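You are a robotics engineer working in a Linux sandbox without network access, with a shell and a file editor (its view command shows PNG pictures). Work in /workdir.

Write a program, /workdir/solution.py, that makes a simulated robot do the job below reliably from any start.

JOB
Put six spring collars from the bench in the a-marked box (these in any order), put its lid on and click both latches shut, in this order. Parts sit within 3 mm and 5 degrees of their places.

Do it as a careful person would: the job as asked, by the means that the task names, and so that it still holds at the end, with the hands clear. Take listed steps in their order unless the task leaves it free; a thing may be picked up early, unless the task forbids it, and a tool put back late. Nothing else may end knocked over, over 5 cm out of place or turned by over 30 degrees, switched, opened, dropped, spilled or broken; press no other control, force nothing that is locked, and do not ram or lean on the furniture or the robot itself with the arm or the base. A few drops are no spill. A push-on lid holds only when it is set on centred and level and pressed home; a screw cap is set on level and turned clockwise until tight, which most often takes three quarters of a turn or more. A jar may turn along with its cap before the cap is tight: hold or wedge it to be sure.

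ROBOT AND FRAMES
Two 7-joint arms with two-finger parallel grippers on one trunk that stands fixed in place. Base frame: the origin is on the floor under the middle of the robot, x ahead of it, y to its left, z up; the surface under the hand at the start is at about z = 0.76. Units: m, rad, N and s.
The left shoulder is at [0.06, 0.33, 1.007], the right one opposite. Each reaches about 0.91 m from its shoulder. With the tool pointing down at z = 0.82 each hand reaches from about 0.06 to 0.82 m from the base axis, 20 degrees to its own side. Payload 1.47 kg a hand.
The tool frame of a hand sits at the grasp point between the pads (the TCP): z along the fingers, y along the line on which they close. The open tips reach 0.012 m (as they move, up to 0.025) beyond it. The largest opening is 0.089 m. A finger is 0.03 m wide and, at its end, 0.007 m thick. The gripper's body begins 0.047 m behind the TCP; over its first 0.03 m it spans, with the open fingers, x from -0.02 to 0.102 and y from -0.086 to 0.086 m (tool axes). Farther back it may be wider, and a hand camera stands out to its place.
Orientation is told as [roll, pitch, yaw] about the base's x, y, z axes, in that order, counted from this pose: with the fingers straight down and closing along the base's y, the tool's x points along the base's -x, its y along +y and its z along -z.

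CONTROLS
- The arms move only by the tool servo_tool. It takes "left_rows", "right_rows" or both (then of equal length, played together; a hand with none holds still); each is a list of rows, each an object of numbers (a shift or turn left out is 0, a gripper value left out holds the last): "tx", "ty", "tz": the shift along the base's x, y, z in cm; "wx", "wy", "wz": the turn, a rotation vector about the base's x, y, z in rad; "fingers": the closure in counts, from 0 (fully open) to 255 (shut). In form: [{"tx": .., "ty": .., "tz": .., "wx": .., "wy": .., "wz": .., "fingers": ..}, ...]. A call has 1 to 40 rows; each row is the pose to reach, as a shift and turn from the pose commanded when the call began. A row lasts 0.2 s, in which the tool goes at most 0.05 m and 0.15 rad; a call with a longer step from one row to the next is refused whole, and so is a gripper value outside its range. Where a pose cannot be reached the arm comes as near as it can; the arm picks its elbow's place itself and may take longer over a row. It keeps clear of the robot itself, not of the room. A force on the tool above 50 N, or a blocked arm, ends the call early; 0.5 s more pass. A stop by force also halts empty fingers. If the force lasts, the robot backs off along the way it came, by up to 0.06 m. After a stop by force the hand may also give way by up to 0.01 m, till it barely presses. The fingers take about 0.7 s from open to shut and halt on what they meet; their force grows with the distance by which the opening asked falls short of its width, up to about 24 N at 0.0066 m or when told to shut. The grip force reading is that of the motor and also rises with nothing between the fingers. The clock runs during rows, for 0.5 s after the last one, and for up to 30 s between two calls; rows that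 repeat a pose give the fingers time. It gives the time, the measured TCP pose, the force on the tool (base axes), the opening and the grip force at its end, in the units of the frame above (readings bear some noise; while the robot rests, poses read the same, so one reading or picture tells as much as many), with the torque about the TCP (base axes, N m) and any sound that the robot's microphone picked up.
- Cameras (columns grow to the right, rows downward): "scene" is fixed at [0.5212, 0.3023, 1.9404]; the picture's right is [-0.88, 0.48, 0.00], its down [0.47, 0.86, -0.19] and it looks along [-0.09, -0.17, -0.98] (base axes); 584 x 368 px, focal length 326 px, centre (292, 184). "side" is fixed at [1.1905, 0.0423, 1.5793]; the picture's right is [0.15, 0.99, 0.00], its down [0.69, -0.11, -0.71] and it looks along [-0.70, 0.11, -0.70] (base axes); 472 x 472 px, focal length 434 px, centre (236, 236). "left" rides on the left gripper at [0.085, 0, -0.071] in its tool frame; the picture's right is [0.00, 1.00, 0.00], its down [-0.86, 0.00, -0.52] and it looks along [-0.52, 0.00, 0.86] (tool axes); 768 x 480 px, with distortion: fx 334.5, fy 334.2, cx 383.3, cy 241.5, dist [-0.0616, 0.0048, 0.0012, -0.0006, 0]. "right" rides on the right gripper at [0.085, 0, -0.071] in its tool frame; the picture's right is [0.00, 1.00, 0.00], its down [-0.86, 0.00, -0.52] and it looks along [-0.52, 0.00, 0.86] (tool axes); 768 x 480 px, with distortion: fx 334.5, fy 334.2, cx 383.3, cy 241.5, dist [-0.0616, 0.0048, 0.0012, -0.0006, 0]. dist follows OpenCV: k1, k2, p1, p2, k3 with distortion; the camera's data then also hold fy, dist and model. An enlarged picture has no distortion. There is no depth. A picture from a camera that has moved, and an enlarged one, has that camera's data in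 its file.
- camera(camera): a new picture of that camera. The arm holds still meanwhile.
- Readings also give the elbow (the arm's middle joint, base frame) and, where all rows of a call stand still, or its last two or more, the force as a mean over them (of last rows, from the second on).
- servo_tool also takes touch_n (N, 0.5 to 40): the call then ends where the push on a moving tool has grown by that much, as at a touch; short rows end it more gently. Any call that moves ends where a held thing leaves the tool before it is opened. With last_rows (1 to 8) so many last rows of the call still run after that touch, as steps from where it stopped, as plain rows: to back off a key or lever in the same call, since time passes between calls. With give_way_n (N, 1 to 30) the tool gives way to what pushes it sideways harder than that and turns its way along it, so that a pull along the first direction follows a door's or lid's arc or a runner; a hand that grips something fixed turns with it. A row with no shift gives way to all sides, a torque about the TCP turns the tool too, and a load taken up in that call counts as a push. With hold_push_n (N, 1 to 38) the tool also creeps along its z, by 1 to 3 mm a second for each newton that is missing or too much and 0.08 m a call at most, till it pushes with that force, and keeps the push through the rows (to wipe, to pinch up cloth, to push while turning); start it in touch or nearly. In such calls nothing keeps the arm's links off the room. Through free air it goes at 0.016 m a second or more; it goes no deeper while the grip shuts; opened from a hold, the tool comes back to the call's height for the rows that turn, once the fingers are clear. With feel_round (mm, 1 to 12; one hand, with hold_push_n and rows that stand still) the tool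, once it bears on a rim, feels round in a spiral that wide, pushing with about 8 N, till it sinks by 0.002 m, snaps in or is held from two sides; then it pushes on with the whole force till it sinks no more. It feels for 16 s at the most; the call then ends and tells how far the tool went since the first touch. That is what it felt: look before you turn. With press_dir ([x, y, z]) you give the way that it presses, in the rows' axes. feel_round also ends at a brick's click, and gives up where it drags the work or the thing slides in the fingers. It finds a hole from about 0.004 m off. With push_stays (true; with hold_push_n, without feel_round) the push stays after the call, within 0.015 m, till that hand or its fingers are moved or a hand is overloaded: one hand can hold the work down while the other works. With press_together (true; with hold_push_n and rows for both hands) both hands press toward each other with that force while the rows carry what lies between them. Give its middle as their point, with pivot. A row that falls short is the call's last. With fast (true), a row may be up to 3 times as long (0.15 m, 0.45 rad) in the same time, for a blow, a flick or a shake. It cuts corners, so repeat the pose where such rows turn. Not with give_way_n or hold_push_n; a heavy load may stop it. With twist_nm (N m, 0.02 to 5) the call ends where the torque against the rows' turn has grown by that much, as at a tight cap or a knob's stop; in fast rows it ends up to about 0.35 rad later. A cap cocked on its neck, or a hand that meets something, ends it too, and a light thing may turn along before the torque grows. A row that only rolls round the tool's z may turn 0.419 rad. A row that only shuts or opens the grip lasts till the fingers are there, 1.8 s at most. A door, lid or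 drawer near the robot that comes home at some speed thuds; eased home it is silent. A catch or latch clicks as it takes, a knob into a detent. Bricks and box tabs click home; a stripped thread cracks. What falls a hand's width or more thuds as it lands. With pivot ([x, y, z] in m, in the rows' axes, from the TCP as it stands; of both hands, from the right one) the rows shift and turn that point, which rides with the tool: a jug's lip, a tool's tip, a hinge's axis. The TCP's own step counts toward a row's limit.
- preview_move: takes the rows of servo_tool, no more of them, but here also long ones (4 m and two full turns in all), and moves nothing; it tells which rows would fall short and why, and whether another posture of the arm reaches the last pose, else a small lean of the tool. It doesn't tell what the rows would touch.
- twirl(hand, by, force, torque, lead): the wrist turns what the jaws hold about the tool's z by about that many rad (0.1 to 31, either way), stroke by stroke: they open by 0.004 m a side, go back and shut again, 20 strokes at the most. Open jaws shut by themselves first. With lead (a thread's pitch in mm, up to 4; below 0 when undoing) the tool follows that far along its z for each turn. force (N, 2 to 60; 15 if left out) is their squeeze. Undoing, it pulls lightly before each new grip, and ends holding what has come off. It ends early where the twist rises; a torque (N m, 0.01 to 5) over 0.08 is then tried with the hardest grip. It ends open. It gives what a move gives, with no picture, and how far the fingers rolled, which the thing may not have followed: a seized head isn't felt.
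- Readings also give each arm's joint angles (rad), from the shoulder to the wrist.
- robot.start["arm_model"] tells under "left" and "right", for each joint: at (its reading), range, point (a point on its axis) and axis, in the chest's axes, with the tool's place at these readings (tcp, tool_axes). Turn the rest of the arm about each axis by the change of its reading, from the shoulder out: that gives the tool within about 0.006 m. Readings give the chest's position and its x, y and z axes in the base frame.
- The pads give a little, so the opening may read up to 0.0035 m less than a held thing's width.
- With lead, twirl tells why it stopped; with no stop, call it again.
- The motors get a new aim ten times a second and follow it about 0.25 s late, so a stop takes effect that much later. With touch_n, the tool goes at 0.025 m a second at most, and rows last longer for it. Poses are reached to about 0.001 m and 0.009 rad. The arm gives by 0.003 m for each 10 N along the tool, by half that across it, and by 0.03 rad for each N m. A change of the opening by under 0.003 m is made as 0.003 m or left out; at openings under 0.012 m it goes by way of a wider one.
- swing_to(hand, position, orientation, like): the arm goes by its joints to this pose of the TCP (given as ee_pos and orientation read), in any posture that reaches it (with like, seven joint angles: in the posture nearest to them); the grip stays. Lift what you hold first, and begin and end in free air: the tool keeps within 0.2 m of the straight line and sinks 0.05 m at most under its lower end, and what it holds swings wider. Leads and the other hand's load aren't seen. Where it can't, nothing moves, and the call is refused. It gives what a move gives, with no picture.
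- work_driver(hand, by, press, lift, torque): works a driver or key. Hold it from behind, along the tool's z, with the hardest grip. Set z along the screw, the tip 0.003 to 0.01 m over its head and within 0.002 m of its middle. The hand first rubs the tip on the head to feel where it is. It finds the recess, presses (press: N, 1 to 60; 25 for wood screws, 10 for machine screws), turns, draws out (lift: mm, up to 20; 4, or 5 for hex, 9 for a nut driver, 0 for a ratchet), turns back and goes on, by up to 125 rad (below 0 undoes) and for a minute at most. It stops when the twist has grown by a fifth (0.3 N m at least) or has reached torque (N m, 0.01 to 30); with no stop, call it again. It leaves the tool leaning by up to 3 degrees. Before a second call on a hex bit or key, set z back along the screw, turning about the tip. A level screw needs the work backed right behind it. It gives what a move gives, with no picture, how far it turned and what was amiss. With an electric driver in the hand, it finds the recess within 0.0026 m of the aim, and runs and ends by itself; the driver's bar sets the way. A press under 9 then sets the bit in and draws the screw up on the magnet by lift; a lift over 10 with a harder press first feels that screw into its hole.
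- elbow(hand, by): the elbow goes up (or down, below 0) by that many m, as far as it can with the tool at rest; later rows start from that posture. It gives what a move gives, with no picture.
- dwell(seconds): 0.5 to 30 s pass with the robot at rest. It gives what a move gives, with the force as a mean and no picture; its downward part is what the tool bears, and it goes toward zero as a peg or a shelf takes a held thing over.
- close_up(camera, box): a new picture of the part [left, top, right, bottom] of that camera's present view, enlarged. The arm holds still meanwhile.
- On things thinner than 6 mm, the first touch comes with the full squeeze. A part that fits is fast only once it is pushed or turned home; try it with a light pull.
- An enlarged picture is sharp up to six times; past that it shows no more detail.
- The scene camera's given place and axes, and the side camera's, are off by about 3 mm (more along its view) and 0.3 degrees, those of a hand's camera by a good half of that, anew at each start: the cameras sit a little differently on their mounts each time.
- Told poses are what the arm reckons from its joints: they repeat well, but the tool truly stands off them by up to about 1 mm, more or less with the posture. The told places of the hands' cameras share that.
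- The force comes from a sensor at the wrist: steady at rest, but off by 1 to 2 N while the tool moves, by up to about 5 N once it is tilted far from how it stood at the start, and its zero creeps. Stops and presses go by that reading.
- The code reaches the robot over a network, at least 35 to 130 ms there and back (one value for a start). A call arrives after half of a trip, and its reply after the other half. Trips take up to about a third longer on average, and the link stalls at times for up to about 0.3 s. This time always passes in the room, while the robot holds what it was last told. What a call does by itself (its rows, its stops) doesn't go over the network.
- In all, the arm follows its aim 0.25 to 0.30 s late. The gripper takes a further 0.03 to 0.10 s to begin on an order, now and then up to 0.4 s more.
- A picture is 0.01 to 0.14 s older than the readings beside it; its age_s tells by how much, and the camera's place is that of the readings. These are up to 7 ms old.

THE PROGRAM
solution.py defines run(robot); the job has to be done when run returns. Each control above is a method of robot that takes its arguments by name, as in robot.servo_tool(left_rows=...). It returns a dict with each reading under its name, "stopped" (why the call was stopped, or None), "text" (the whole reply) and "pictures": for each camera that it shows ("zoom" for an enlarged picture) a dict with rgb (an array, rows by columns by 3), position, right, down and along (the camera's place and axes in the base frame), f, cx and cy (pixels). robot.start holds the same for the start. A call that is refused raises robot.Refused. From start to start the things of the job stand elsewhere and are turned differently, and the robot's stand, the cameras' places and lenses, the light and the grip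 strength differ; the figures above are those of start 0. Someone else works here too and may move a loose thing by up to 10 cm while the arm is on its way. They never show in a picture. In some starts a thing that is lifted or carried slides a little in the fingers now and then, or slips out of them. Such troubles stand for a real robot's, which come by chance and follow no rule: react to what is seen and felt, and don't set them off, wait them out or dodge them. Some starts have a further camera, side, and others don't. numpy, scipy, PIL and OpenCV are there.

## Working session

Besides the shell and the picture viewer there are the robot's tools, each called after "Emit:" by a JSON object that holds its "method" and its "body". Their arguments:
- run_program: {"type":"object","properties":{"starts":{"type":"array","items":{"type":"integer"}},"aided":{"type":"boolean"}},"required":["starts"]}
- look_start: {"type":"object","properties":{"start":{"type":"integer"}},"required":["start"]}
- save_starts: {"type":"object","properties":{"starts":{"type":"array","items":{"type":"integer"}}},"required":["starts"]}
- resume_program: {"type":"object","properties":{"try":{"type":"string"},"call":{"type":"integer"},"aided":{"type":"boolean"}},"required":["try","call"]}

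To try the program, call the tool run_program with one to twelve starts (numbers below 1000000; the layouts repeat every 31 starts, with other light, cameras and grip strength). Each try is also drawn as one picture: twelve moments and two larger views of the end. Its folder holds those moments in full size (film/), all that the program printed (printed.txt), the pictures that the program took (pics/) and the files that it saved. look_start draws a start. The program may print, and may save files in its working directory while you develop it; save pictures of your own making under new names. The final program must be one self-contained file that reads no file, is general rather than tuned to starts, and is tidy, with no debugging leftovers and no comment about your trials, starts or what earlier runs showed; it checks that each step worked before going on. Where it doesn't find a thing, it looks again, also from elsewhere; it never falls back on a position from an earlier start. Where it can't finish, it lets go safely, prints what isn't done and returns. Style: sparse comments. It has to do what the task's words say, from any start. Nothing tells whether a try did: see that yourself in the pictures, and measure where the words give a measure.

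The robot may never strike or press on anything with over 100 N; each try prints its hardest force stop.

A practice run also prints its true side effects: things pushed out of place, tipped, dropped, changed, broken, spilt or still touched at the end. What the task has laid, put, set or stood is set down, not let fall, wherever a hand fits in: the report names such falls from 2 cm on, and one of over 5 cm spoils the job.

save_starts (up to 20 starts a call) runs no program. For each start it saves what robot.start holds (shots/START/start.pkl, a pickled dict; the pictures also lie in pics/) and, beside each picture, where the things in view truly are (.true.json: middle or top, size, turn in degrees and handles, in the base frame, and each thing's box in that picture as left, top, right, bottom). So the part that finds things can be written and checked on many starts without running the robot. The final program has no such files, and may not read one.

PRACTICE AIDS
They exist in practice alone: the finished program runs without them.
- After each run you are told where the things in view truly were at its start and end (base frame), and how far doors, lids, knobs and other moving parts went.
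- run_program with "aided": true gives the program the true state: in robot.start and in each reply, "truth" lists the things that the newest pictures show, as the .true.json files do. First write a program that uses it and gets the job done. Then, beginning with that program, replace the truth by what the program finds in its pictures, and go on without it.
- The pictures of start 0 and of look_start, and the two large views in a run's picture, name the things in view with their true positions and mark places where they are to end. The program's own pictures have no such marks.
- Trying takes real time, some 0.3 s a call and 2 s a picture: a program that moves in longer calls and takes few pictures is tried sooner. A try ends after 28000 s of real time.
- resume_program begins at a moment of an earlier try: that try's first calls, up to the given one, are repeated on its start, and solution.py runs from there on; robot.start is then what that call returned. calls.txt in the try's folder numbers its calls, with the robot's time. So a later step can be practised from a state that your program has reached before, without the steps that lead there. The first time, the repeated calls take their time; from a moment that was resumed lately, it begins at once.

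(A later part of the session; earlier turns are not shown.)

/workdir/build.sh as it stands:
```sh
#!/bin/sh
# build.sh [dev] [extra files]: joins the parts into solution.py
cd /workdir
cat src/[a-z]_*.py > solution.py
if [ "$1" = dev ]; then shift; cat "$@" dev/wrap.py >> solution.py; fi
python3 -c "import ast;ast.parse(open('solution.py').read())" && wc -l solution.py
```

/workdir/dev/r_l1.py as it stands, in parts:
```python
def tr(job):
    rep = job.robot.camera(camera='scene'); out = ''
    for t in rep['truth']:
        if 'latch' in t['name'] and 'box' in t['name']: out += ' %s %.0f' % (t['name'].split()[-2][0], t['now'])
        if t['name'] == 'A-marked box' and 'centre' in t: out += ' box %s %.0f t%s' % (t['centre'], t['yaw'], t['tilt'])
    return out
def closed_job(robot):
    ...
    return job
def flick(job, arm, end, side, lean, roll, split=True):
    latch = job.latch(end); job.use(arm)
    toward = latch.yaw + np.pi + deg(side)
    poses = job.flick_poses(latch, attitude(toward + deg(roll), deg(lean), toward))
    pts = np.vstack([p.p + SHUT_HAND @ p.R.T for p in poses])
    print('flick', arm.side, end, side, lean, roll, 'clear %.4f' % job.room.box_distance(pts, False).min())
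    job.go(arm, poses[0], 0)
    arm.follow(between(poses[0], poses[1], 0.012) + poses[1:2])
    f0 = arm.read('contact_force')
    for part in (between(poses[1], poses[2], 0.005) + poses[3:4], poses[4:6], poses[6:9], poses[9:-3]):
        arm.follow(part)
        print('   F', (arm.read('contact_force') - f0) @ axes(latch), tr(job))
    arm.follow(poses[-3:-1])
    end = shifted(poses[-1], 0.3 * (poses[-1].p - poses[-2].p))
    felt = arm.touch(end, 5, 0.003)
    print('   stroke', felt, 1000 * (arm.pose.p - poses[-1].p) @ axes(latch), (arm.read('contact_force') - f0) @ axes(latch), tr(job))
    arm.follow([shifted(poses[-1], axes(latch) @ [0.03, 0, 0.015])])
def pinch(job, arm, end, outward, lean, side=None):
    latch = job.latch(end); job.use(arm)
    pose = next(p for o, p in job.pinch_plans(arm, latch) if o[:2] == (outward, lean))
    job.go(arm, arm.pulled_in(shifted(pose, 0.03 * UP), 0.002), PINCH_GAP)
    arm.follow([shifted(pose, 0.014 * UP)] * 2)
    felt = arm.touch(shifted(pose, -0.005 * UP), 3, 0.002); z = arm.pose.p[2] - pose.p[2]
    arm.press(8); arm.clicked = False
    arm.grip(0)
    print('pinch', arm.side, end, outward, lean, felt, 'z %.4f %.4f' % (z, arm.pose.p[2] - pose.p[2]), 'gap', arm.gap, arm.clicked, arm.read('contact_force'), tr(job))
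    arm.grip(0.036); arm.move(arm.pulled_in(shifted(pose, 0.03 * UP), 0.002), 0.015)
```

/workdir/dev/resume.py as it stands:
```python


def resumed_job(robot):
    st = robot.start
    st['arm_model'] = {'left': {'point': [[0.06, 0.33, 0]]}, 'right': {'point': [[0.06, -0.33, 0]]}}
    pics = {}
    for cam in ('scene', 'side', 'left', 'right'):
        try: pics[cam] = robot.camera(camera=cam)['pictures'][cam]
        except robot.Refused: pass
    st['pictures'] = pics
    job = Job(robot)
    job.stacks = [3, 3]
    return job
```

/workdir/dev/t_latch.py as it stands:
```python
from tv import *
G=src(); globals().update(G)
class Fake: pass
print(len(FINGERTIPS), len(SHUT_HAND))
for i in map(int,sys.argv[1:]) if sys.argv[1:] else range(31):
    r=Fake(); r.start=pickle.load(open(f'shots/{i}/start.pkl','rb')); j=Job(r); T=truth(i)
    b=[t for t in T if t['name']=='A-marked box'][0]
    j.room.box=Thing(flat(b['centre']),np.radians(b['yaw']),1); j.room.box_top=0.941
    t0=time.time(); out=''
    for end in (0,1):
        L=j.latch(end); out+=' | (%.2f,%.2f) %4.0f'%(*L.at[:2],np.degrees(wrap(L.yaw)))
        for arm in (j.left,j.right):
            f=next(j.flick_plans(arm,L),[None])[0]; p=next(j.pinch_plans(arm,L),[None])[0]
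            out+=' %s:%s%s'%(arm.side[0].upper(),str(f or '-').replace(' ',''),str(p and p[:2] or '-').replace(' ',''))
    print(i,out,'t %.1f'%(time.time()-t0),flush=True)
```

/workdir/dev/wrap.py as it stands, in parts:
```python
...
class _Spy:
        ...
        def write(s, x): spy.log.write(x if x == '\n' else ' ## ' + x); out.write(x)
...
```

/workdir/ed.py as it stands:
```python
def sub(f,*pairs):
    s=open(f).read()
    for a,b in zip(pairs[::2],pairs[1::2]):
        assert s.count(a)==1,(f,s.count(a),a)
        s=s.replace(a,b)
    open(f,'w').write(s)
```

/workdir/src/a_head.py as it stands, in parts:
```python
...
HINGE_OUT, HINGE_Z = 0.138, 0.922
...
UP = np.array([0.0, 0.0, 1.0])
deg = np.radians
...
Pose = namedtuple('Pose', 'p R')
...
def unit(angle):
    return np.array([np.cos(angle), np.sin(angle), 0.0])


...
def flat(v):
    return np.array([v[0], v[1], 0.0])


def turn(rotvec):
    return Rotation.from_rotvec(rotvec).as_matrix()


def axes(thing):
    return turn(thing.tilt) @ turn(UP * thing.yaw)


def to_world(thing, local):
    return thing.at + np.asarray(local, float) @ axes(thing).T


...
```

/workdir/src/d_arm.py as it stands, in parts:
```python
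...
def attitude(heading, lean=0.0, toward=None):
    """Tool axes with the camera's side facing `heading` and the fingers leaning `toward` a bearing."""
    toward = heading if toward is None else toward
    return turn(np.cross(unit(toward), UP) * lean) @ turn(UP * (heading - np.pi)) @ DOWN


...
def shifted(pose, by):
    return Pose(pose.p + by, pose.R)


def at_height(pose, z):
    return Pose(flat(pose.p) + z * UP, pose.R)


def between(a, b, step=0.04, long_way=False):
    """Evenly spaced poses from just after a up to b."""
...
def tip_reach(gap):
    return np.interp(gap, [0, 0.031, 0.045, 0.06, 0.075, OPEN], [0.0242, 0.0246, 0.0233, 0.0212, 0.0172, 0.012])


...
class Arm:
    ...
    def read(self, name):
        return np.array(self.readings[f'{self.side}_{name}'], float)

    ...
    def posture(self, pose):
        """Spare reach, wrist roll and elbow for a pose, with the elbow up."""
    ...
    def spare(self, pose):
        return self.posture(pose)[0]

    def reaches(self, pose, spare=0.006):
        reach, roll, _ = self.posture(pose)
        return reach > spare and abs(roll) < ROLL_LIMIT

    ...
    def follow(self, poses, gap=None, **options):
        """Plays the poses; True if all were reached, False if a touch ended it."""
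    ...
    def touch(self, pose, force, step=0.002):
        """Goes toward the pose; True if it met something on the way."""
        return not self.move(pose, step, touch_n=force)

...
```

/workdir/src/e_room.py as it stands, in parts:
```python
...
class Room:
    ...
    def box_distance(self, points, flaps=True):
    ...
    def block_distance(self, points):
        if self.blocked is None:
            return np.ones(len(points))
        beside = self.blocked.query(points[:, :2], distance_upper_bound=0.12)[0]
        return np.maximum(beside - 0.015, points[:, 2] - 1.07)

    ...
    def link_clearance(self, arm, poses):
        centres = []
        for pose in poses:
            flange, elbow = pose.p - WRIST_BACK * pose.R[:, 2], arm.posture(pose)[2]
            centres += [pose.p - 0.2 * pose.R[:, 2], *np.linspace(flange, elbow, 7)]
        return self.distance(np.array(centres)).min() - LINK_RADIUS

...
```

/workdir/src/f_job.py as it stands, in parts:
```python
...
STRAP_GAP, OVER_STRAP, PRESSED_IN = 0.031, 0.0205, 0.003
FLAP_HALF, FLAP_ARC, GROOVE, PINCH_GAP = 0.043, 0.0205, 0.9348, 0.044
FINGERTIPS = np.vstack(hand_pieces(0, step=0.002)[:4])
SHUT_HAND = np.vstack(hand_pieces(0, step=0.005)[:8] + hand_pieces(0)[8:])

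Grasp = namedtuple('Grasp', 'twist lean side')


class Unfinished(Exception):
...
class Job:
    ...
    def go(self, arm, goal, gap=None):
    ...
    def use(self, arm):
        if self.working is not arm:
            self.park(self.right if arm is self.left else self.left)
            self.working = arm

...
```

```bash
cd /workdir; cat > src/i_latch.py <<'E'

    # -------- latches

    def latch(self, end):
        """The middle of a latch's hinge, with x pointing away from the box."""
        frame = self.room.box._replace(yaw=self.room.box.yaw + np.pi * end)
        return frame._replace(at=to_world(frame, [HINGE_OUT, 0, HINGE_Z]))

    def flick_at(self, latch, R, first_out):
        """The shut fingers' upper edge goes under the hanging flap, carries it round and lays it on the lid."""
        local = axes(latch).T @ R
        finger = FINGERTIPS @ local.T
        inward_up = finger[:, 2] - finger[:, 0]
        tip = FINGERTIPS[:, 2] > FINGERTIPS[:, 2].max() - 0.001
        from_side = np.clip(2 * local[1, 2] / np.hypot(*local[:2, 2]), -1, 1)
        along = -from_side * (FLAP_HALF - 0.01) - finger[tip][inward_up[tip].argmax(), 1]
        lead = finger[np.where(abs(finger[:, 1] + along) < FLAP_HALF, inward_up, -1).argmax()]

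        def edge_at(out, up):
            return Pose(to_world(latch, [out - lead[0], along, up - lead[2]]), R)
        radius = FLAP_ARC + 0.15 * (first_out - 0.005)
        arc = np.linspace(np.arcsin(first_out / radius) + deg(11), deg(135), 11)
        under = edge_at(first_out + 0.002, -0.034)
        back = shifted(under, -0.06 * R[:, 2])
        return Flick(above=at_height(shifted(back, 0.012 * unit(latch.yaw)), under.p[2] + 0.09),
                     way_in=[shifted(back, 0.006 * unit(latch.yaw)), shifted(under, -0.03 * R[:, 2]), under],
                     sweep=[edge_at(first_out, -0.029), edge_at(first_out, -0.025),
                            *(edge_at(radius * np.sin(a), -radius * np.cos(a)) for a in arc),
                            edge_at(0.022, 0.013), edge_at(0.022, 0.005), edge_at(0.014, 0.011)],
                     laid=edge_at(0.004, 0.0175), away=edge_at(0.025, 0.05))

    def flick_plans(self, arm, latch):
        options = itertools.product([*range(-75, 76, 15), -85, 85, -95, 95], (60, 52, 68, 45, 76, 38), (0, 90, -90, 45, -45), (0.005, 0.011))
        for side, lean, roll, first_out in sorted(options, key=lambda o: abs(o[0]) / 8 + abs(o[1] - 60) + abs(o[2]) / 45 + 500 * o[3]):
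            toward = latch.yaw + np.pi + deg(side)
            R = attitude(toward + deg(roll), deg(lean), toward)
            if not arm.reaches(Pose(latch.at - 0.024 * R[:, 2], R), -0.01):
                continue
            flick = self.flick_at(latch, R, first_out)
            poses = [*between(flick.above, flick.way_in[0], 0.02), *flick.way_in, *flick.sweep[1::3], flick.sweep[-1]]
            if all(arm.reaches(pose) and arm.spare(pose) < 0.3 for pose in [flick.above, flick.away, *poses]):
                points = np.vstack([pose.p + SHUT_HAND @ R.T for pose in poses])
                if (self.room.box_distance(points, flaps=False).min() > 0.004 and self.room.block_distance(points).min() > 0.02
                        and self.room.link_clearance(arm, poses) > 0.02):
                    yield (side, lean, roll, first_out), flick

    def pinch_plans(self, arm, latch):
        """One finger in the lid's groove and the other outside the flap, as upright as the reach allows."""
        options = itertools.product((0, 4, 8), (0, 8, -8, 16, -16, 24, -24, 30, -30), (90, -90))
        for outward, lean, side in sorted(options, key=lambda o: 3 * o[0] + abs(o[1])):
            R = turn(-deg(outward) * axes(latch)[:, 1]) @ attitude(latch.yaw + deg(side), deg(lean))
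            aim = flat(to_world(latch, [-0.006, 0, 0])) + (GROOVE + 0.015 * abs(R[2, 0]) + 0.02 * abs(R[2, 1])) * UP
            pose = Pose(aim - tip_reach(PINCH_GAP) * R[:, 2], R)
            if arm.reaches(shifted(pose, 0.015 * UP), 0.004) and abs(arm.posture(pose)[1]) < 2.7:
                yield (outward, lean, side), pose
E
python3 - <<'E'
from ed import sub
sub('/workdir/src/f_job.py', '''Grasp = namedtuple('Grasp', 'twist lean side')
''', '''Grasp = namedtuple('Grasp', 'twist lean side')
Flick = namedtuple('Flick', 'above way_in sweep laid away')
''')
E
python3 dev/t_latch.py
```

```text
4160 2550
0  | (0.39,0.20) -149 L:(30,60,0,0.005)(0,0) R:(0,60,0,0.005)(0,0) | (0.62,0.34)   31 L:(60,60,0,0.005)(0,0) R:-- t 0.2
1  | (0.71,0.02)  -30 L:-(8,0) R:(-60,60,0,0.005)(0,16) | (0.47,0.15)  150 L:(-60,60,0,0.005)(0,0) R:(0,60,0,0.005)(0,0) t 0.3
2  | (0.74,0.17)  -74 L:(-45,60,0,0.005)(0,8) R:(-30,60,0,0.005)- | (0.66,0.43)  106 L:(0,60,0,0.005)(0,0) R:-- t 0.2
3  | (0.55,0.29)   73 L:(0,60,0,0.005)(0,0) R:-- | (0.47,0.03) -107 L:(0,60,0,0.005)(0,0) R:(15,60,0,0.005)(0,0) t 0.2
4  | (0.67,0.04)  -26 L:-(0,0) R:(-60,60,0,0.005)(0,8) | (0.42,0.17)  154 L:(-75,60,90,0.005)(0,0) R:(0,60,0,0.005)(0,0) t 0.6
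5  | (0.66,0.37)  109 L:(0,60,0,0.005)(0,0) R:-- | (0.74,0.11)  -71 L:(-60,60,0,0.005)(0,8) R:(-30,60,0,0.005)(0,30) t 0.3
6  | (0.64,0.34)   77 L:(15,60,0,0.005)(0,0) R:-- | (0.58,0.07) -103 L:(-15,60,0,0.005)(0,0) R:(0,60,0,0.005)(0,0) t 0.2
7  | (0.57,0.34)   55 L:(30,60,0,0.005)(0,0) R:-- | (0.41,0.11) -125 L:(0,60,0,0.005)(0,0) R:(30,60,0,0.005)(0,0) t 0.2
8  | (0.52,0.42)   89 L:(0,60,0,0.005)(0,0) R:-- | (0.52,0.14)  -91 L:(0,60,0,0.005)(0,0) R:(0,60,0,0.005)(0,0) t 0.2
9  | (0.54,0.26)   67 L:(0,60,0,0.005)(0,0) R:-- | (0.43,0.01) -113 L:(0,60,0,0.005)(0,0) R:(30,60,0,0.005)(0,0) t 0.3
10  | (0.47,-0.01)  -97 L:(-30,60,0,0.005)(0,0) R:(0,60,0,0.005)(0,0) | (0.51,0.26)   83 L:(0,60,0,0.005)(0,0) R:(85,60,90,0.011)(0,24) t 0.2
11  | (0.48,0.36)  107 L:(0,60,0,0.005)(0,0) R:(85,60,90,0.011)(8,30) | (0.57,0.10)  -73 L:(-30,60,0,0.005)(0,0) R:(0,60,0,0.005)(0,0) t 0.3
12  | (0.64,0.01)  -50 L:(-85,60,90,0.011)(0,0) R:(-30,60,0,0.005)(0,0) | (0.47,0.22)  130 L:(-30,60,0,0.005)(0,0) R:(30,60,0,0.005)(0,8) t 0.3
13  | (0.60,-0.09)  -87 L:(-60,60,0,0.005)(0,0) R:(0,60,0,0.005)(0,0) | (0.59,0.19)   93 L:(0,60,0,0.005)(0,0) R:(75,60,90,0.005)(0,16) t 0.1
14  | (0.55,0.09)  -99 L:(-15,60,0,0.005)(0,0) R:(0,60,0,0.005)(0,0) | (0.60,0.37)   81 L:(0,60,0,0.005)(0,0) R:-- t 0.2
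15  | (0.40,0.25)  163 L:(-85,60,90,0.011)(0,0) R:(0,60,0,0.005)(0,0) | (0.66,0.17)  -17 L:-(0,0) R:(-75,60,-90,0.005)(0,24) t 1.4
16  | (0.46,0.24) -174 L:(45,60,0,0.005)(0,0) R:(0,60,0,0.005)(0,8) | (0.74,0.27)    6 L:-(0,0) R:-- t 0.7
17  | (0.69,0.20)   32 L:(60,60,0,0.005)(0,0) R:-- | (0.46,0.06) -148 L:(0,60,0,0.005)(0,0) R:(-30,60,0,0.005)(0,0) t 0.2
18  | (0.73,0.14)  -58 L:(-75,60,90,0.005)(0,8) R:(-30,60,0,0.005)(0,30) | (0.58,0.38)  122 L:(0,60,0,0.005)(0,0) R:(85,60,90,0.011)- t 0.3
19  | (0.42,0.37)  145 L:(-30,60,0,0.005)(0,0) R:(30,60,45,0.005)(0,24) | (0.65,0.21)  -35 L:(-75,60,90,0.005)(0,0) R:(-45,60,0,0.005)(0,24) t 0.2
20  | (0.47,0.05) -122 L:(0,60,0,0.005)(0,0) R:(30,60,0,0.005)(0,0) | (0.62,0.29)   58 L:(30,60,0,0.005)(0,0) R:-- t 0.2
21  | (0.37,0.05) -153 L:(0,60,0,0.005)(0,0) R:(-30,60,0,0.005)(0,0) | (0.62,0.17)   27 L:(45,60,0,0.005)(0,0) R:-(8,24) t 0.3
22  | (0.50,0.04)  -65 L:(-45,60,0,0.005)(0,0) R:(0,60,0,0.005)(0,0) | (0.38,0.29)  115 L:(-30,60,0,0.005)(0,0) R:(60,60,0,0.005)(0,8) t 0.1
23  | (0.51,-0.00) -114 L:(-15,60,0,0.005)(0,0) R:(15,60,0,0.005)(0,0) | (0.62,0.25)   66 L:(15,60,0,0.005)(0,0) R:-- t 0.2
24  | (0.58,0.36)   75 L:(15,60,0,0.005)(0,0) R:-- | (0.51,0.09) -105 L:(0,60,0,0.005)(0,0) R:(0,60,0,0.005)(0,0) t 0.2
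25  | (0.41,0.26) -174 L:(60,60,0,0.005)(0,0) R:(0,60,0,0.005)(0,8) | (0.69,0.28)    6 L:(95,76,90,0.011)(0,0) R:-- t 1.1
26  | (0.45,0.32)  102 L:(0,60,0,0.005)(0,0) R:(75,60,90,0.005)(0,24) | (0.50,0.06)  -78 L:(-30,60,0,0.005)(0,0) R:(0,60,0,0.005)(0,0) t 0.1
27  | (0.49,0.00)  -77 L:(-45,60,0,0.005)(0,0) R:(0,60,0,0.005)(0,0) | (0.43,0.27)  103 L:(-15,60,0,0.005)(0,0) R:(75,60,90,0.005)(0,8) t 0.2
28  | (0.50,0.21)  133 L:(-30,60,0,0.005)(0,0) R:(30,60,0,0.005)(0,8) | (0.69,0.01)  -47 L:(-95,76,90,0.011)(4,0) R:(-30,60,0,0.005)(0,8) t 0.7
29  | (0.36,0.21)  137 L:(-60,60,0,0.005)(0,0) R:(15,60,0,0.005)(0,0) | (0.56,0.02)  -43 L:(-85,60,90,0.011)(0,0) R:(-15,60,0,0.005)(0,0) t 0.3
30  | (0.41,0.06)  179 L:(30,60,0,0.005)(0,0) R:(0,60,0,0.005)(0,0) | (0.68,0.06)   -1 L:(85,60,90,0.011)(0,0) R:(-85,60,90,0.011)(0,24) t 0.4
```

```bash
cd /workdir; python3 - <<'E'
s=open('dev/r_l1.py').read()
a,b=s.index('def flick('),s.index('def pinch(')
s=s[:a]+'''def flick(job, arm, end, side, lean, roll, first=0.005):
    latch = job.latch(end); job.use(arm)
    toward = latch.yaw + np.pi + deg(side)
    f = job.flick_at(latch, attitude(toward + deg(roll), deg(lean), toward), first)
    pts = np.vstack([p.p + SHUT_HAND @ p.R.T for p in f.way_in + f.sweep])
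    print('flick', arm.side, end, side, lean, roll, first, 'clear %.4f' % job.room.box_distance(pts, False).min())
    job.go(arm, f.above, 0)
    arm.follow(between(f.above, f.way_in[0], 0.02) + f.way_in + f.way_in[-1:])
    f0 = arm.read('contact_force')
    for part in (f.sweep[:3], f.sweep[3:5], f.sweep[5:8], f.sweep[8:-3]):
        arm.follow(part)
        print('   F', ((arm.read('contact_force') - f0) @ axes(latch)).round(1), tr(job))
    arm.follow(f.sweep[-3:])
    felt = arm.touch(f.laid, 5, 0.003)
    print('   stroke', felt, (1000 * (arm.pose.p - f.laid.p) @ axes(latch)).round(1), ((arm.read('contact_force') - f0) @ axes(latch)).round(1), tr(job))
    arm.follow([f.sweep[-3], f.away])
'''+s[b:]
open('dev/r_l1.py','w').write(s)
E
cat > /tmp/x.py <<'E'
def run(robot):
    job = closed_job(robot)
    e = 0 if job.latch(0).at[1] > job.latch(1).at[1] else 1
    flick(job, job.left, e, 85, 60, 90, 0.011); pinch(job, job.left, e, 0, 24)
    flick(job, job.left, 1 - e, -60, 60, 0); pinch(job, job.left, 1 - e, 0, 0)
E
./build.sh dev dev/resume.py dev/r_l1.py /tmp/x.py
```

```text
1346 solution.py
```

Emit:
{"method": "resume_program", "body": {"try": "021_start13", "call": 199, "aided": true}}

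```text
start 13: the program ran to its end; ended at 430 s after 65 calls; force stops 0; side effects: none; picture: runs/026_start13/film.png
truly, at the start (base frame, m): spring collar middle [0.504, -0.368, 0.771], turned 4.0 degrees; A-marked box top [0.595, 0.048, 0.763], turned -87.0 degrees; spring collar middle [0.781, -0.395, 0.771], turned 1.0 degrees; spring collar middle [0.653, -0.269, 0.771], turned -3.0 degrees; spring collar middle [0.823, -0.15, 0.771], turned -62.0 degrees; spring collar middle [0.49, -0.256, 0.771], turned -6.0 degrees; spring collar middle [0.532, -0.159, 0.771], turned 0.0 degrees; A-marked box middle [0.595, 0.048, 0.848], turned -87.0 degrees; A-marked box lid middle [0.592, 0.36, 0.768], turned 2.0 degrees; A-marked box front latch middle [0.587, 0.188, 0.911], turned to 165.0 degrees (shut 0.0, open 165.0); grey latch tongue middle [0.587, 0.198, 0.904], turned to 0.0 degrees (shut 0.0, open 20.0); A-marked box rear latch middle [0.603, -0.093, 0.911], turned to 165.0 degrees (shut 0.0, open 165.0); grey latch tongue middle [0.603, -0.102, 0.904], turned to 0.0 degrees (shut 0.0, open 20.0); collar grip middle [0.469, -0.268, 0.775], turned to -0.0 degrees (shut 0.0, open 40.0); collar grip middle [0.512, -0.173, 0.775], turned to -0.0 degrees (shut 0.0, open 40.0)
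truly, at the end (base frame, m): A-marked box middle [0.593, 0.055, 0.848], turned -86.0 degrees; A-marked box lid middle [0.593, 0.054, 0.933], turned -86.0 degrees; grey latch tongue middle [0.603, -0.076, 0.943], turned to -0.0 degrees (shut 0.0, open 20.0); A-marked box rear latch middle [0.603, -0.083, 0.933], turned to -0.0 degrees (shut 0.0, open 165.0); grey strap end middle [0.596, 0.014, 0.937], turned to 0.0 degrees (shut 0.0, open 33.0); A-marked box lid handle middle [0.593, 0.054, 0.937], slid to -0.0 (shut 0.0, open 0.022); grey strap end middle [0.59, 0.094, 0.937], turned to 0.0 degrees (shut 0.0, open 33.0); A-marked box front latch middle [0.583, 0.196, 0.911], turned to 165.0 degrees (shut 0.0, open 165.0); grey latch tongue middle [0.582, 0.205, 0.904], turned to 0.0 degrees (shut 0.0, open 20.0)
truly, parts that move: A-marked box front latch turns from 0 (shut) to 165 (open) degrees: 165 at the start, 165 to 165 on the way, 165 at the end; grey latch tongue turns from 0 (shut) to 20 (open) degrees: 0 at the start, 0 to 0 on the way, 0 at the end; A-marked box rear latch turns from 0 (shut) to 165 (open) degrees: 165 at the start, -0 to 165 on the way, -0 at the end; grey latch tongue turns from 0 (shut) to 20 (open) degrees: 0 at the start, 0 to 0 on the way, 0 at the end; collar grip turns from 0 (shut) to 40 (open) degrees: -0 at the start, -0 to -0 on the way, -0 at the end; collar grip turns from 0 (shut) to 40 (open) degrees: -0 at the start, -0 to -0 on the way, -0 at the end; grey strap end turns from 0 (shut) to 33 (open) degrees: 0 at the start, 0 to 0 on the way, 0 at the end; A-marked box lid handle slides from 0 (shut) to 22 (open) mm: -0 at the start, -0 to -0 on the way, -0 at the end
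box [0.5932 0.05   0.    ] 93.53633908672533  box [0.595, 0.048, 0.848] -87 t0 r 165 f 165
flick left 0 85 60 90 0.011 clear 0.0053
   F [ 0.1 -0.2 -0.2]  box [0.595, 0.048, 0.848] -87 t0 f 165 r 165
   F [-0.  -0.2 -0.2]  box [0.595, 0.048, 0.848] -87 t0 f 165 r 165
   F [ 0.1 -0.1 -0.1]  box [0.595, 0.048, 0.848] -87 t0 f 165 r 165
   F [-0.  -0.2 -0.1]  box [0.595, 0.048, 0.848] -87 t0 f 165 r 165
   stroke False [0.4 0.4 0.4] [ 0.   0.  -0.1]  box [0.595, 0.048, 0.848] -87 t0 f 165 r 165
pinch left 0 0 24 True z 0.0001 0.0011 gap 0.0187 False [-2.  -5.9  9.5]  box [0.595, 0.049, 0.849] -87 t0 r 165
flick left 1 -60 60 0 0.005 clear 0.0063
   F [ 1.  -0.8 -2.2]  box [0.595, 0.049, 0.848] -87 t0 r 159 f 165
   F [ 2.  -0.2 -2.8]  box [0.595, 0.048, 0.849] -87 t0 r 140 f 165
   F [ 3.6 -0.5 -1.9]  box [0.595, 0.049, 0.849] -87 t0 r 106 f 165
   F [ 5.  -2.   2.9]  box [0.595, 0.051, 0.848] -87 t0 r 50 f 165
   stroke False [-2.2  0.2 -1.7] [ 0.4 -0.  -0.4]  box [0.595, 0.058, 0.848] -87 t0 r 29 f 165
pinch left 1 0 0 True z 0.0024 0.0037 gap 0.0252 True [-1.4  5.4 10.7]  box [0.593, 0.054, 0.85] -86 t1 r -0 f 165
```

```bash
cd /workdir; python3 - <<'E'
from ed import sub
sub('src/i_latch.py', '''        along = -from_side * (FLAP_HALF - 0.01) -''', '''        along = -from_side * (FLAP_HALF - 0.01 - 0.014 * abs(R[2, 1])) -''',
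'''deg(135), 11)''', '''deg(168), 14)''',
'''for a in arc),
                            edge_at(0.022, 0.013), edge_at(0.022, 0.005), edge_at(0.014, 0.011)],
                     laid=edge_at(0.004, 0.0175), away=edge_at(0.025, 0.05))''', '''for a in arc)],
                     way_out=[edge_at(0.015, 0.03), edge_at(0.02, 0.055)])''',
'''*flick.sweep[1::3], flick.sweep[-1]]''', '''*flick.sweep[1:-2:2]]''',
'''[flick.above, flick.away, *poses]''', '''[flick.above, *flick.way_out, *poses]''',
'''(0, 90, -90, 45, -45)''', '''(0, 90, -90)''')
sub('src/f_job.py', "'above way_in sweep laid away'", "'above way_in sweep way_out'", '0.043, 0.0205,', '0.043, 0.021,')
s=open('dev/r_l1.py').read()
a,b=s.index('    for part in (f.sweep'),s.index('def pinch(')
s=s[:a]+'''    for part in (f.sweep[:3], f.sweep[3:6], f.sweep[6:10], f.sweep[10:13], f.sweep[13:]):
        felt = not arm.follow(part, touch_n=12)
        print('   F', ((arm.read('contact_force') - f0) @ axes(latch)).round(1), tr(job), felt or '')
    arm.follow(f.way_out)
'''+s[b:]
open('dev/r_l1.py','w').write(s)
E
./build.sh dev dev/resume.py dev/r_l1.py /tmp/x.py
```

```text
1342 solution.py
```

Emit:
{"method": "resume_program", "body": {"try": "021_start13", "call": 199, "aided": true}}

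```text
start 13: the program ran to its end; ended at 429 s after 64 calls; force stops 0; side effects: none; picture: runs/027_start13/film.png
truly, at the start (base frame, m): spring collar middle [0.504, -0.368, 0.771], turned 4.0 degrees; A-marked box top [0.595, 0.048, 0.763], turned -87.0 degrees; spring collar middle [0.781, -0.395, 0.771], turned 1.0 degrees; spring collar middle [0.653, -0.269, 0.771], turned -3.0 degrees; spring collar middle [0.823, -0.15, 0.771], turned -62.0 degrees; spring collar middle [0.49, -0.256, 0.771], turned -6.0 degrees; spring collar middle [0.532, -0.159, 0.771], turned 0.0 degrees; A-marked box middle [0.595, 0.048, 0.848], turned -87.0 degrees; A-marked box lid middle [0.592, 0.36, 0.768], turned 2.0 degrees; A-marked box front latch middle [0.587, 0.188, 0.911], turned to 165.0 degrees (shut 0.0, open 165.0); grey latch tongue middle [0.587, 0.198, 0.904], turned to 0.0 degrees (shut 0.0, open 20.0); A-marked box rear latch middle [0.603, -0.093, 0.911], turned to 165.0 degrees (shut 0.0, open 165.0); grey latch tongue middle [0.603, -0.102, 0.904], turned to 0.0 degrees (shut 0.0, open 20.0); collar grip middle [0.469, -0.268, 0.775], turned to -0.0 degrees (shut 0.0, open 40.0); collar grip middle [0.512, -0.173, 0.775], turned to -0.0 degrees (shut 0.0, open 40.0)
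truly, at the end (base frame, m): A-marked box middle [0.593, 0.051, 0.848], turned -87.0 degrees; A-marked box lid middle [0.593, 0.049, 0.933], turned -87.0 degrees; grey latch tongue middle [0.601, -0.08, 0.943], turned to -0.0 degrees (shut 0.0, open 20.0); A-marked box rear latch middle [0.601, -0.088, 0.933], turned to -0.0 degrees (shut 0.0, open 165.0); grey strap end middle [0.595, 0.009, 0.937], turned to 0.0 degrees (shut 0.0, open 33.0); A-marked box lid handle middle [0.593, 0.049, 0.937], slid to -0.0 (shut 0.0, open 0.022); grey strap end middle [0.591, 0.09, 0.937], turned to 0.0 degrees (shut 0.0, open 33.0); A-marked box front latch middle [0.584, 0.191, 0.911], turned to 165.0 degrees (shut 0.0, open 165.0); grey latch tongue middle [0.584, 0.201, 0.904], turned to 0.0 degrees (shut 0.0, open 20.0)
truly, parts that move: A-marked box front latch turns from 0 (shut) to 165 (open) degrees: 165 at the start, 165 to 165 on the way, 165 at the end; grey latch tongue turns from 0 (shut) to 20 (open) degrees: 0 at the start, 0 to 0 on the way, 0 at the end; A-marked box rear latch turns from 0 (shut) to 165 (open) degrees: 165 at the start, -0 to 165 on the way, -0 at the end; grey latch tongue turns from 0 (shut) to 20 (open) degrees: 0 at the start, 0 to 0 on the way, 0 at the end; collar grip turns from 0 (shut) to 40 (open) degrees: -0 at the start, -0 to -0 on the way, -0 at the end; collar grip turns from 0 (shut) to 40 (open) degrees: -0 at the start, -0 to -0 on the way, -0 at the end; grey strap end turns from 0 (shut) to 33 (open) degrees: 0 at the start, 0 to 0 on the way, 0 at the end; A-marked box lid handle slides from 0 (shut) to 22 (open) mm: -0 at the start, -0 to -0 on the way, -0 at the end
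box [0.5933 0.0502 0.    ] 93.5539969136445  box [0.595, 0.048, 0.848] -87 t0 r 165 f 165
flick left 0 85 60 90 0.011 clear -0.0013
   F [-0.  -0.4  0.1]  box [0.595, 0.048, 0.848] -87 t0 f 165 r 165 
   F [0.2 0.1 0. ]  box [0.595, 0.048, 0.848] -87 t0 f 165 r 165 
   F [ 0.2 -0.   0.2]  box [0.595, 0.048, 0.848] -87 t0 f 165 r 165 
   F [-0.1  0.1 -0.1]  box [0.595, 0.048, 0.848] -87 t0 f 165 r 165 
   F [0.3 0.1 0.1]  box [0.595, 0.048, 0.848] -87 t0 f 165 r 165 
pinch left 0 0 24 True z 0.0001 0.0012 gap 0.0185 False [-1.9 -5.8  9.4]  box [0.595, 0.049, 0.849] -87 t0 r 165
flick left 1 -60 60 0 0.005 clear -0.0015
   F [ 0.5 -0.1 -1.5]  box [0.595, 0.048, 0.848] -87 t0 r 160 f 165 
   F [ 2.4  0.3 -2.4]  box [0.595, 0.048, 0.849] -87 t0 r 126 f 165 
   F [ 4.8 -0.5 -0.1]  box [0.595, 0.049, 0.848] -87 t0 r 81 f 165 
   F [ 6.1 -1.4  3.1]  box [0.595, 0.052, 0.848] -87 t0 r 52 f 165 
   F [ 2.5 -0.1 -2.5]  box [0.594, 0.053, 0.849] -88 t0 r 13 f 165 
pinch left 1 0 0 True z 0.0002 0.0032 gap 0.0257 True [ 0.2  2.5 11.6]  box [0.593, 0.051, 0.848] -86 t0 r -0 f 165
```

```bash
cd /workdir; python3 - <<'E'
from ed import sub
sub('src/i_latch.py', '''                     sweep=[edge_at(first_out, -0.029), edge_at(first_out, -0.025),
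                            *(edge_at(radius * np.sin(a), -radius * np.cos(a)) for a in arc)],''', '''                     contact=edge_at(first_out, -np.sqrt(radius**2 - first_out**2)),
                     sweep=[edge_at(radius * np.sin(a), -radius * np.cos(a)) for a in arc],''',
'''under = edge_at(first_out + 0.002, -0.034)''', '''under = edge_at(first_out, -0.032)''',
'''*flick.sweep[1:-2:2]]''', '''flick.contact, *flick.sweep[1:-2:2]]''')
sub('src/f_job.py', "'above way_in sweep way_out'", "'above way_in contact sweep way_out'")
s=open('dev/r_l1.py').read()
a,b=s.index('    for part in (f.sweep'),s.index('def pinch(')
s=s[:a]+'''    felt = arm.touch(shifted(f.contact, 0.012 * UP), 2.5, 0.0015)
    dz = (arm.pose.p[2] - f.contact.p[2]) * felt
    print('   touch', felt, 'dz %.4f' % dz, ((arm.read('contact_force') - f0) @ axes(latch)).round(1), tr(job))
    sweep = [shifted(p, dz * UP) for p in f.sweep]
    for part in (sweep[:4], sweep[4:8], sweep[8:11], sweep[11:]):
        felt = not arm.follow(part, touch_n=12)
        print('   F', ((arm.read('contact_force') - f0) @ axes(latch)).round(1), tr(job), felt or '')
    arm.follow([shifted(p, dz * UP) for p in f.way_out])
'''+s[b:]
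open('dev/r_l1.py','w').write(s)
E
./build.sh dev dev/resume.py dev/r_l1.py /tmp/x.py
```

```text
1346 solution.py
```

Emit:
{"method": "resume_program", "body": {"try": "021_start13", "call": 199, "aided": true}}

```text
start 13: the program ran to its end; ended at 424 s after 62 calls; force stops 0; side effects: none; picture: runs/028_start13/film.png
truly, at the start (base frame, m): spring collar middle [0.504, -0.368, 0.771], turned 4.0 degrees; A-marked box top [0.595, 0.048, 0.763], turned -87.0 degrees; spring collar middle [0.781, -0.395, 0.771], turned 1.0 degrees; spring collar middle [0.653, -0.269, 0.771], turned -3.0 degrees; spring collar middle [0.823, -0.15, 0.771], turned -62.0 degrees; spring collar middle [0.49, -0.256, 0.771], turned -6.0 degrees; spring collar middle [0.532, -0.159, 0.771], turned 0.0 degrees; A-marked box middle [0.595, 0.048, 0.848], turned -87.0 degrees; A-marked box lid middle [0.592, 0.36, 0.768], turned 2.0 degrees; A-marked box front latch middle [0.587, 0.188, 0.911], turned to 165.0 degrees (shut 0.0, open 165.0); grey latch tongue middle [0.587, 0.198, 0.904], turned to 0.0 degrees (shut 0.0, open 20.0); A-marked box rear latch middle [0.603, -0.093, 0.911], turned to 165.0 degrees (shut 0.0, open 165.0); grey latch tongue middle [0.603, -0.102, 0.904], turned to 0.0 degrees (shut 0.0, open 20.0); collar grip middle [0.469, -0.268, 0.775], turned to -0.0 degrees (shut 0.0, open 40.0); collar grip middle [0.512, -0.173, 0.775], turned to -0.0 degrees (shut 0.0, open 40.0)
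truly, at the end (base frame, m): A-marked box middle [0.599, 0.03, 0.848], turned -84.0 degrees; A-marked box lid middle [0.599, 0.029, 0.933], turned -84.0 degrees; grey latch tongue middle [0.616, -0.113, 0.943], turned to -0.0 degrees (shut 0.0, open 20.0); A-marked box rear latch middle [0.616, -0.114, 0.931], turned to 32.7 degrees (shut 0.0, open 165.0); grey strap end middle [0.604, -0.012, 0.937], turned to 0.0 degrees (shut 0.0, open 33.0); A-marked box lid handle middle [0.599, 0.029, 0.937], slid to -0.0 (shut 0.0, open 0.022); grey strap end middle [0.595, 0.069, 0.937], turned to 0.0 degrees (shut 0.0, open 33.0); A-marked box front latch middle [0.583, 0.178, 0.922], turned to 88.3 degrees (shut 0.0, open 165.0); grey latch tongue middle [0.582, 0.187, 0.93], turned to -0.0 degrees (shut 0.0, open 20.0)
truly, parts that move: A-marked box front latch turns from 0 (shut) to 165 (open) degrees: 165 at the start, 71.4 to 165 on the way, 88.3 at the end; grey latch tongue turns from 0 (shut) to 20 (open) degrees: 0 at the start, 0 to 0 on the way, 0 at the end; A-marked box rear latch turns from 0 (shut) to 165 (open) degrees: 165 at the start, 15.3 to 165 on the way, 32.7 at the end; grey latch tongue turns from 0 (shut) to 20 (open) degrees: 0 at the start, 0 to 0 on the way, 0 at the end; collar grip turns from 0 (shut) to 40 (open) degrees: -0 at the start, -0 to -0 on the way, -0 at the end; collar grip turns from 0 (shut) to 40 (open) degrees: -0 at the start, -0 to -0 on the way, -0 at the end; grey strap end turns from 0 (shut) to 33 (open) degrees: 0 at the start, 0 to 0 on the way, 0 at the end; A-marked box lid handle slides from 0 (shut) to 22 (open) mm: -0 at the start, -0 to -0 on the way, -0 at the end
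box [0.5932 0.05   0.    ] 93.5350844919531  box [0.595, 0.048, 0.848] -87 t0 r 165 f 165
flick left 0 85 60 90 0.011 clear -0.0013
   touch True dz 0.0028 [ 1.2  0.  -1.1]  box [0.595, 0.048, 0.848] -87 t0 f 162 r 165
   F [-0.  -0.2 -0.2]  box [0.595, 0.048, 0.848] -87 t0 f 138 r 165 
   F [ 3.3  0.6 -0.4]  box [0.595, 0.048, 0.848] -87 t0 f 113 r 165 
   F [ 5.7  0.8 -0.9]  box [0.596, 0.043, 0.85] -86 t1 f 102 r 165 
   F [ 5.3  1.5 -0.7]  box [0.598, 0.029, 0.849] -86 t0 f 79 r 165 
pinch left 0 0 24 True z 0.0029 -0.0028 gap 0.0036 False [-2.   7.1  2. ]  box [0.598, 0.029, 0.848] -86 t0 f 89 r 165
flick left 1 -60 60 0 0.005 clear -0.0015
   touch True dz -0.0114 [-3.5  1.8 -1.3]  box [0.597, 0.029, 0.848] -86 t0 r 165 f 88
   F [-4.2  1.7 -1.5]  box [0.597, 0.029, 0.848] -86 t0 r 165 f 88 
   F [-2.   1.4 -4.2]  box [0.597, 0.033, 0.853] -86 t2 r 140 f 88 
   F [-2.2  1.5 -3.8]  box [0.597, 0.037, 0.858] -85 t5 r 142 f 88 
   F [-2.6  0.9 -4.4]  box [0.597, 0.04, 0.861] -85 t7 r 153 f 88 
pinch left 1 0 0 True z 0.0117 0.0047 gap 0.0 False [-0.2  0.7  1.3]  box [0.601, 0.03, 0.848] -84 t0 r 15 f 88
```

```bash
cd /workdir; cat > /tmp/x.py <<'E'
def probe(job, arm, end, side, lean, roll, outs):
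    latch = job.latch(end); job.use(arm)
    toward = latch.yaw + np.pi + deg(side)
    f = job.flick_at(latch, attitude(toward + deg(roll), deg(lean), toward), 0.011)
    job.go(arm, f.above, 0)
    arm.follow(between(f.above, f.way_in[0], 0.02) + f.way_in + f.way_in[-1:])
    f0 = arm.read('contact_force'); X = unit(latch.yaw); z0 = -np.sqrt(0.0219**2 - 0.011**2)
    out = ''
    for r in outs:
        low = shifted(f.way_in[-1], (r - 0.011) * X)
        arm.follow([low, low])
        felt = arm.touch(shifted(low, 0.028 * UP), 1.5, 0.001)
        d = 1000 * ((arm.pose.p - f.contact.p) @ axes(latch) + [0.011, 0, z0])
        out += '\n  r %.1f z %.1f %s F %s %s' % (d[0], d[2], felt, ((arm.read('contact_force') - f0) @ axes(latch)).round(1), tr(job)[-12:])
        arm.follow([low])
        if felt and r < 0.009: break
    print(side, lean, roll, out)
    arm.follow(f.way_in[::-1] + [f.above])
def run(robot):
    job = closed_job(robot)
    e = 0 if job.latch(0).at[1] > job.latch(1).at[1] else 1
    probe(job, job.left, e, 85, 60, 90, (0.019, 0.017, 0.015, 0.013, 0.011, 0.008))
    probe(job, job.left, 1 - e, -85, 60, 90, (0.023, 0.021, 0.019, 0.017, 0.015, 0.011))
E
./build.sh dev dev/resume.py dev/r_l1.py /tmp/x.py
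```

```text
1364 solution.py
```

Emit:
{"method": "resume_program", "body": {"try": "021_start13", "call": 199, "aided": true}}

```text
start 13: the program ran to its end; ended at 466 s after 70 calls; force stops 0; side effects: none; picture: runs/029_start13/film.png
truly, at the start (base frame, m): spring collar middle [0.504, -0.368, 0.771], turned 4.0 degrees; A-marked box top [0.595, 0.048, 0.763], turned -87.0 degrees; spring collar middle [0.781, -0.395, 0.771], turned 1.0 degrees; spring collar middle [0.653, -0.269, 0.771], turned -3.0 degrees; spring collar middle [0.823, -0.15, 0.771], turned -62.0 degrees; spring collar middle [0.49, -0.256, 0.771], turned -6.0 degrees; spring collar middle [0.532, -0.159, 0.771], turned 0.0 degrees; A-marked box middle [0.595, 0.048, 0.848], turned -87.0 degrees; A-marked box lid middle [0.592, 0.36, 0.768], turned 2.0 degrees; A-marked box front latch middle [0.587, 0.188, 0.911], turned to 165.0 degrees (shut 0.0, open 165.0); grey latch tongue middle [0.587, 0.198, 0.904], turned to 0.0 degrees (shut 0.0, open 20.0); A-marked box rear latch middle [0.603, -0.093, 0.911], turned to 165.0 degrees (shut 0.0, open 165.0); grey latch tongue middle [0.603, -0.102, 0.904], turned to 0.0 degrees (shut 0.0, open 20.0); collar grip middle [0.469, -0.268, 0.775], turned to -0.0 degrees (shut 0.0, open 40.0); collar grip middle [0.512, -0.173, 0.775], turned to -0.0 degrees (shut 0.0, open 40.0)
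truly, at the end (base frame, m): A-marked box middle [0.595, 0.048, 0.848], turned -87.0 degrees; A-marked box lid middle [0.595, 0.05, 0.933], turned -87.0 degrees; grey latch tongue middle [0.604, -0.105, 0.907], turned to 0.0 degrees (shut 0.0, open 20.0); A-marked box rear latch middle [0.604, -0.094, 0.912], turned to 152.4 degrees (shut 0.0, open 165.0); grey strap end middle [0.597, 0.009, 0.937], turned to 0.0 degrees (shut 0.0, open 33.0); A-marked box lid handle middle [0.595, 0.05, 0.937], slid to -0.0 (shut 0.0, open 0.022); grey strap end middle [0.593, 0.09, 0.937], turned to 0.0 degrees (shut 0.0, open 33.0); A-marked box front latch middle [0.587, 0.191, 0.912], turned to 153.7 degrees (shut 0.0, open 165.0); grey latch tongue middle [0.586, 0.202, 0.907], turned to 0.0 degrees (shut 0.0, open 20.0)
truly, parts that move: A-marked box front latch turns from 0 (shut) to 165 (open) degrees: 165 at the start, 153.7 to 165 on the way, 153.7 at the end; grey latch tongue turns from 0 (shut) to 20 (open) degrees: 0 at the start, 0 to 0 on the way, 0 at the end; A-marked box rear latch turns from 0 (shut) to 165 (open) degrees: 165 at the start, 152.4 to 165 on the way, 152.4 at the end; grey latch tongue turns from 0 (shut) to 20 (open) degrees: 0 at the start, 0 to 0 on the way, 0 at the end; collar grip turns from 0 (shut) to 40 (open) degrees: -0 at the start, -0 to -0 on the way, -0 at the end; collar grip turns from 0 (shut) to 40 (open) degrees: -0 at the start, -0 to -0 on the way, -0 at the end; grey strap end turns from 0 (shut) to 33 (open) degrees: 0 at the start, 0 to 0 on the way, 0 at the end; A-marked box lid handle slides from 0 (shut) to 22 (open) mm: -0 at the start, -0 to -0 on the way, -0 at the end
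box [0.5933 0.0498 0.    ] 93.52685209676736  box [0.595, 0.048, 0.848] -87 t0 r 165 f 165
85 60 90 
  r 19.2 z -3.4 False F [ 0.   0.2 -0.2]  f 165 r 165
  r 16.8 z -8.9 True F [ 0.1  0.5 -0.4]  f 162 r 165
  r 15.7 z -12.2 True F [ 0.8  0.4 -0.5]  f 160 r 165
  r 13.7 z -13.8 True F [ 1.9  1.4 -1.2]  f 158 r 165
  r 11.4 z -15.4 True F [ 0.2  0.4 -0.4]  f 154 r 165
  r 7.9 z -17.3 True F [ 0.2  0.4 -0.3]  f 154 r 165
-85 60 90 
  r 22.8 z -4.4 False F [ 0.1  0.1 -0.1]  r 165 f 154
  r 21.3 z -4.3 False F [0.1 0.1 0. ]  r 165 f 154
  r 19.1 z -9.2 True F [ 0.6 -0.2 -0.4]  r 161 f 154
  r 16.9 z -9.7 True F [ 0.4 -0.1 -0.2]  r 160 f 154
  r 14.6 z -14.9 True F [ 0.4 -0.  -0.2]  r 154 f 154
  r 11.0 z -16.5 True F [ 0.5 -0.  -0.2]  r 152 f 154
```

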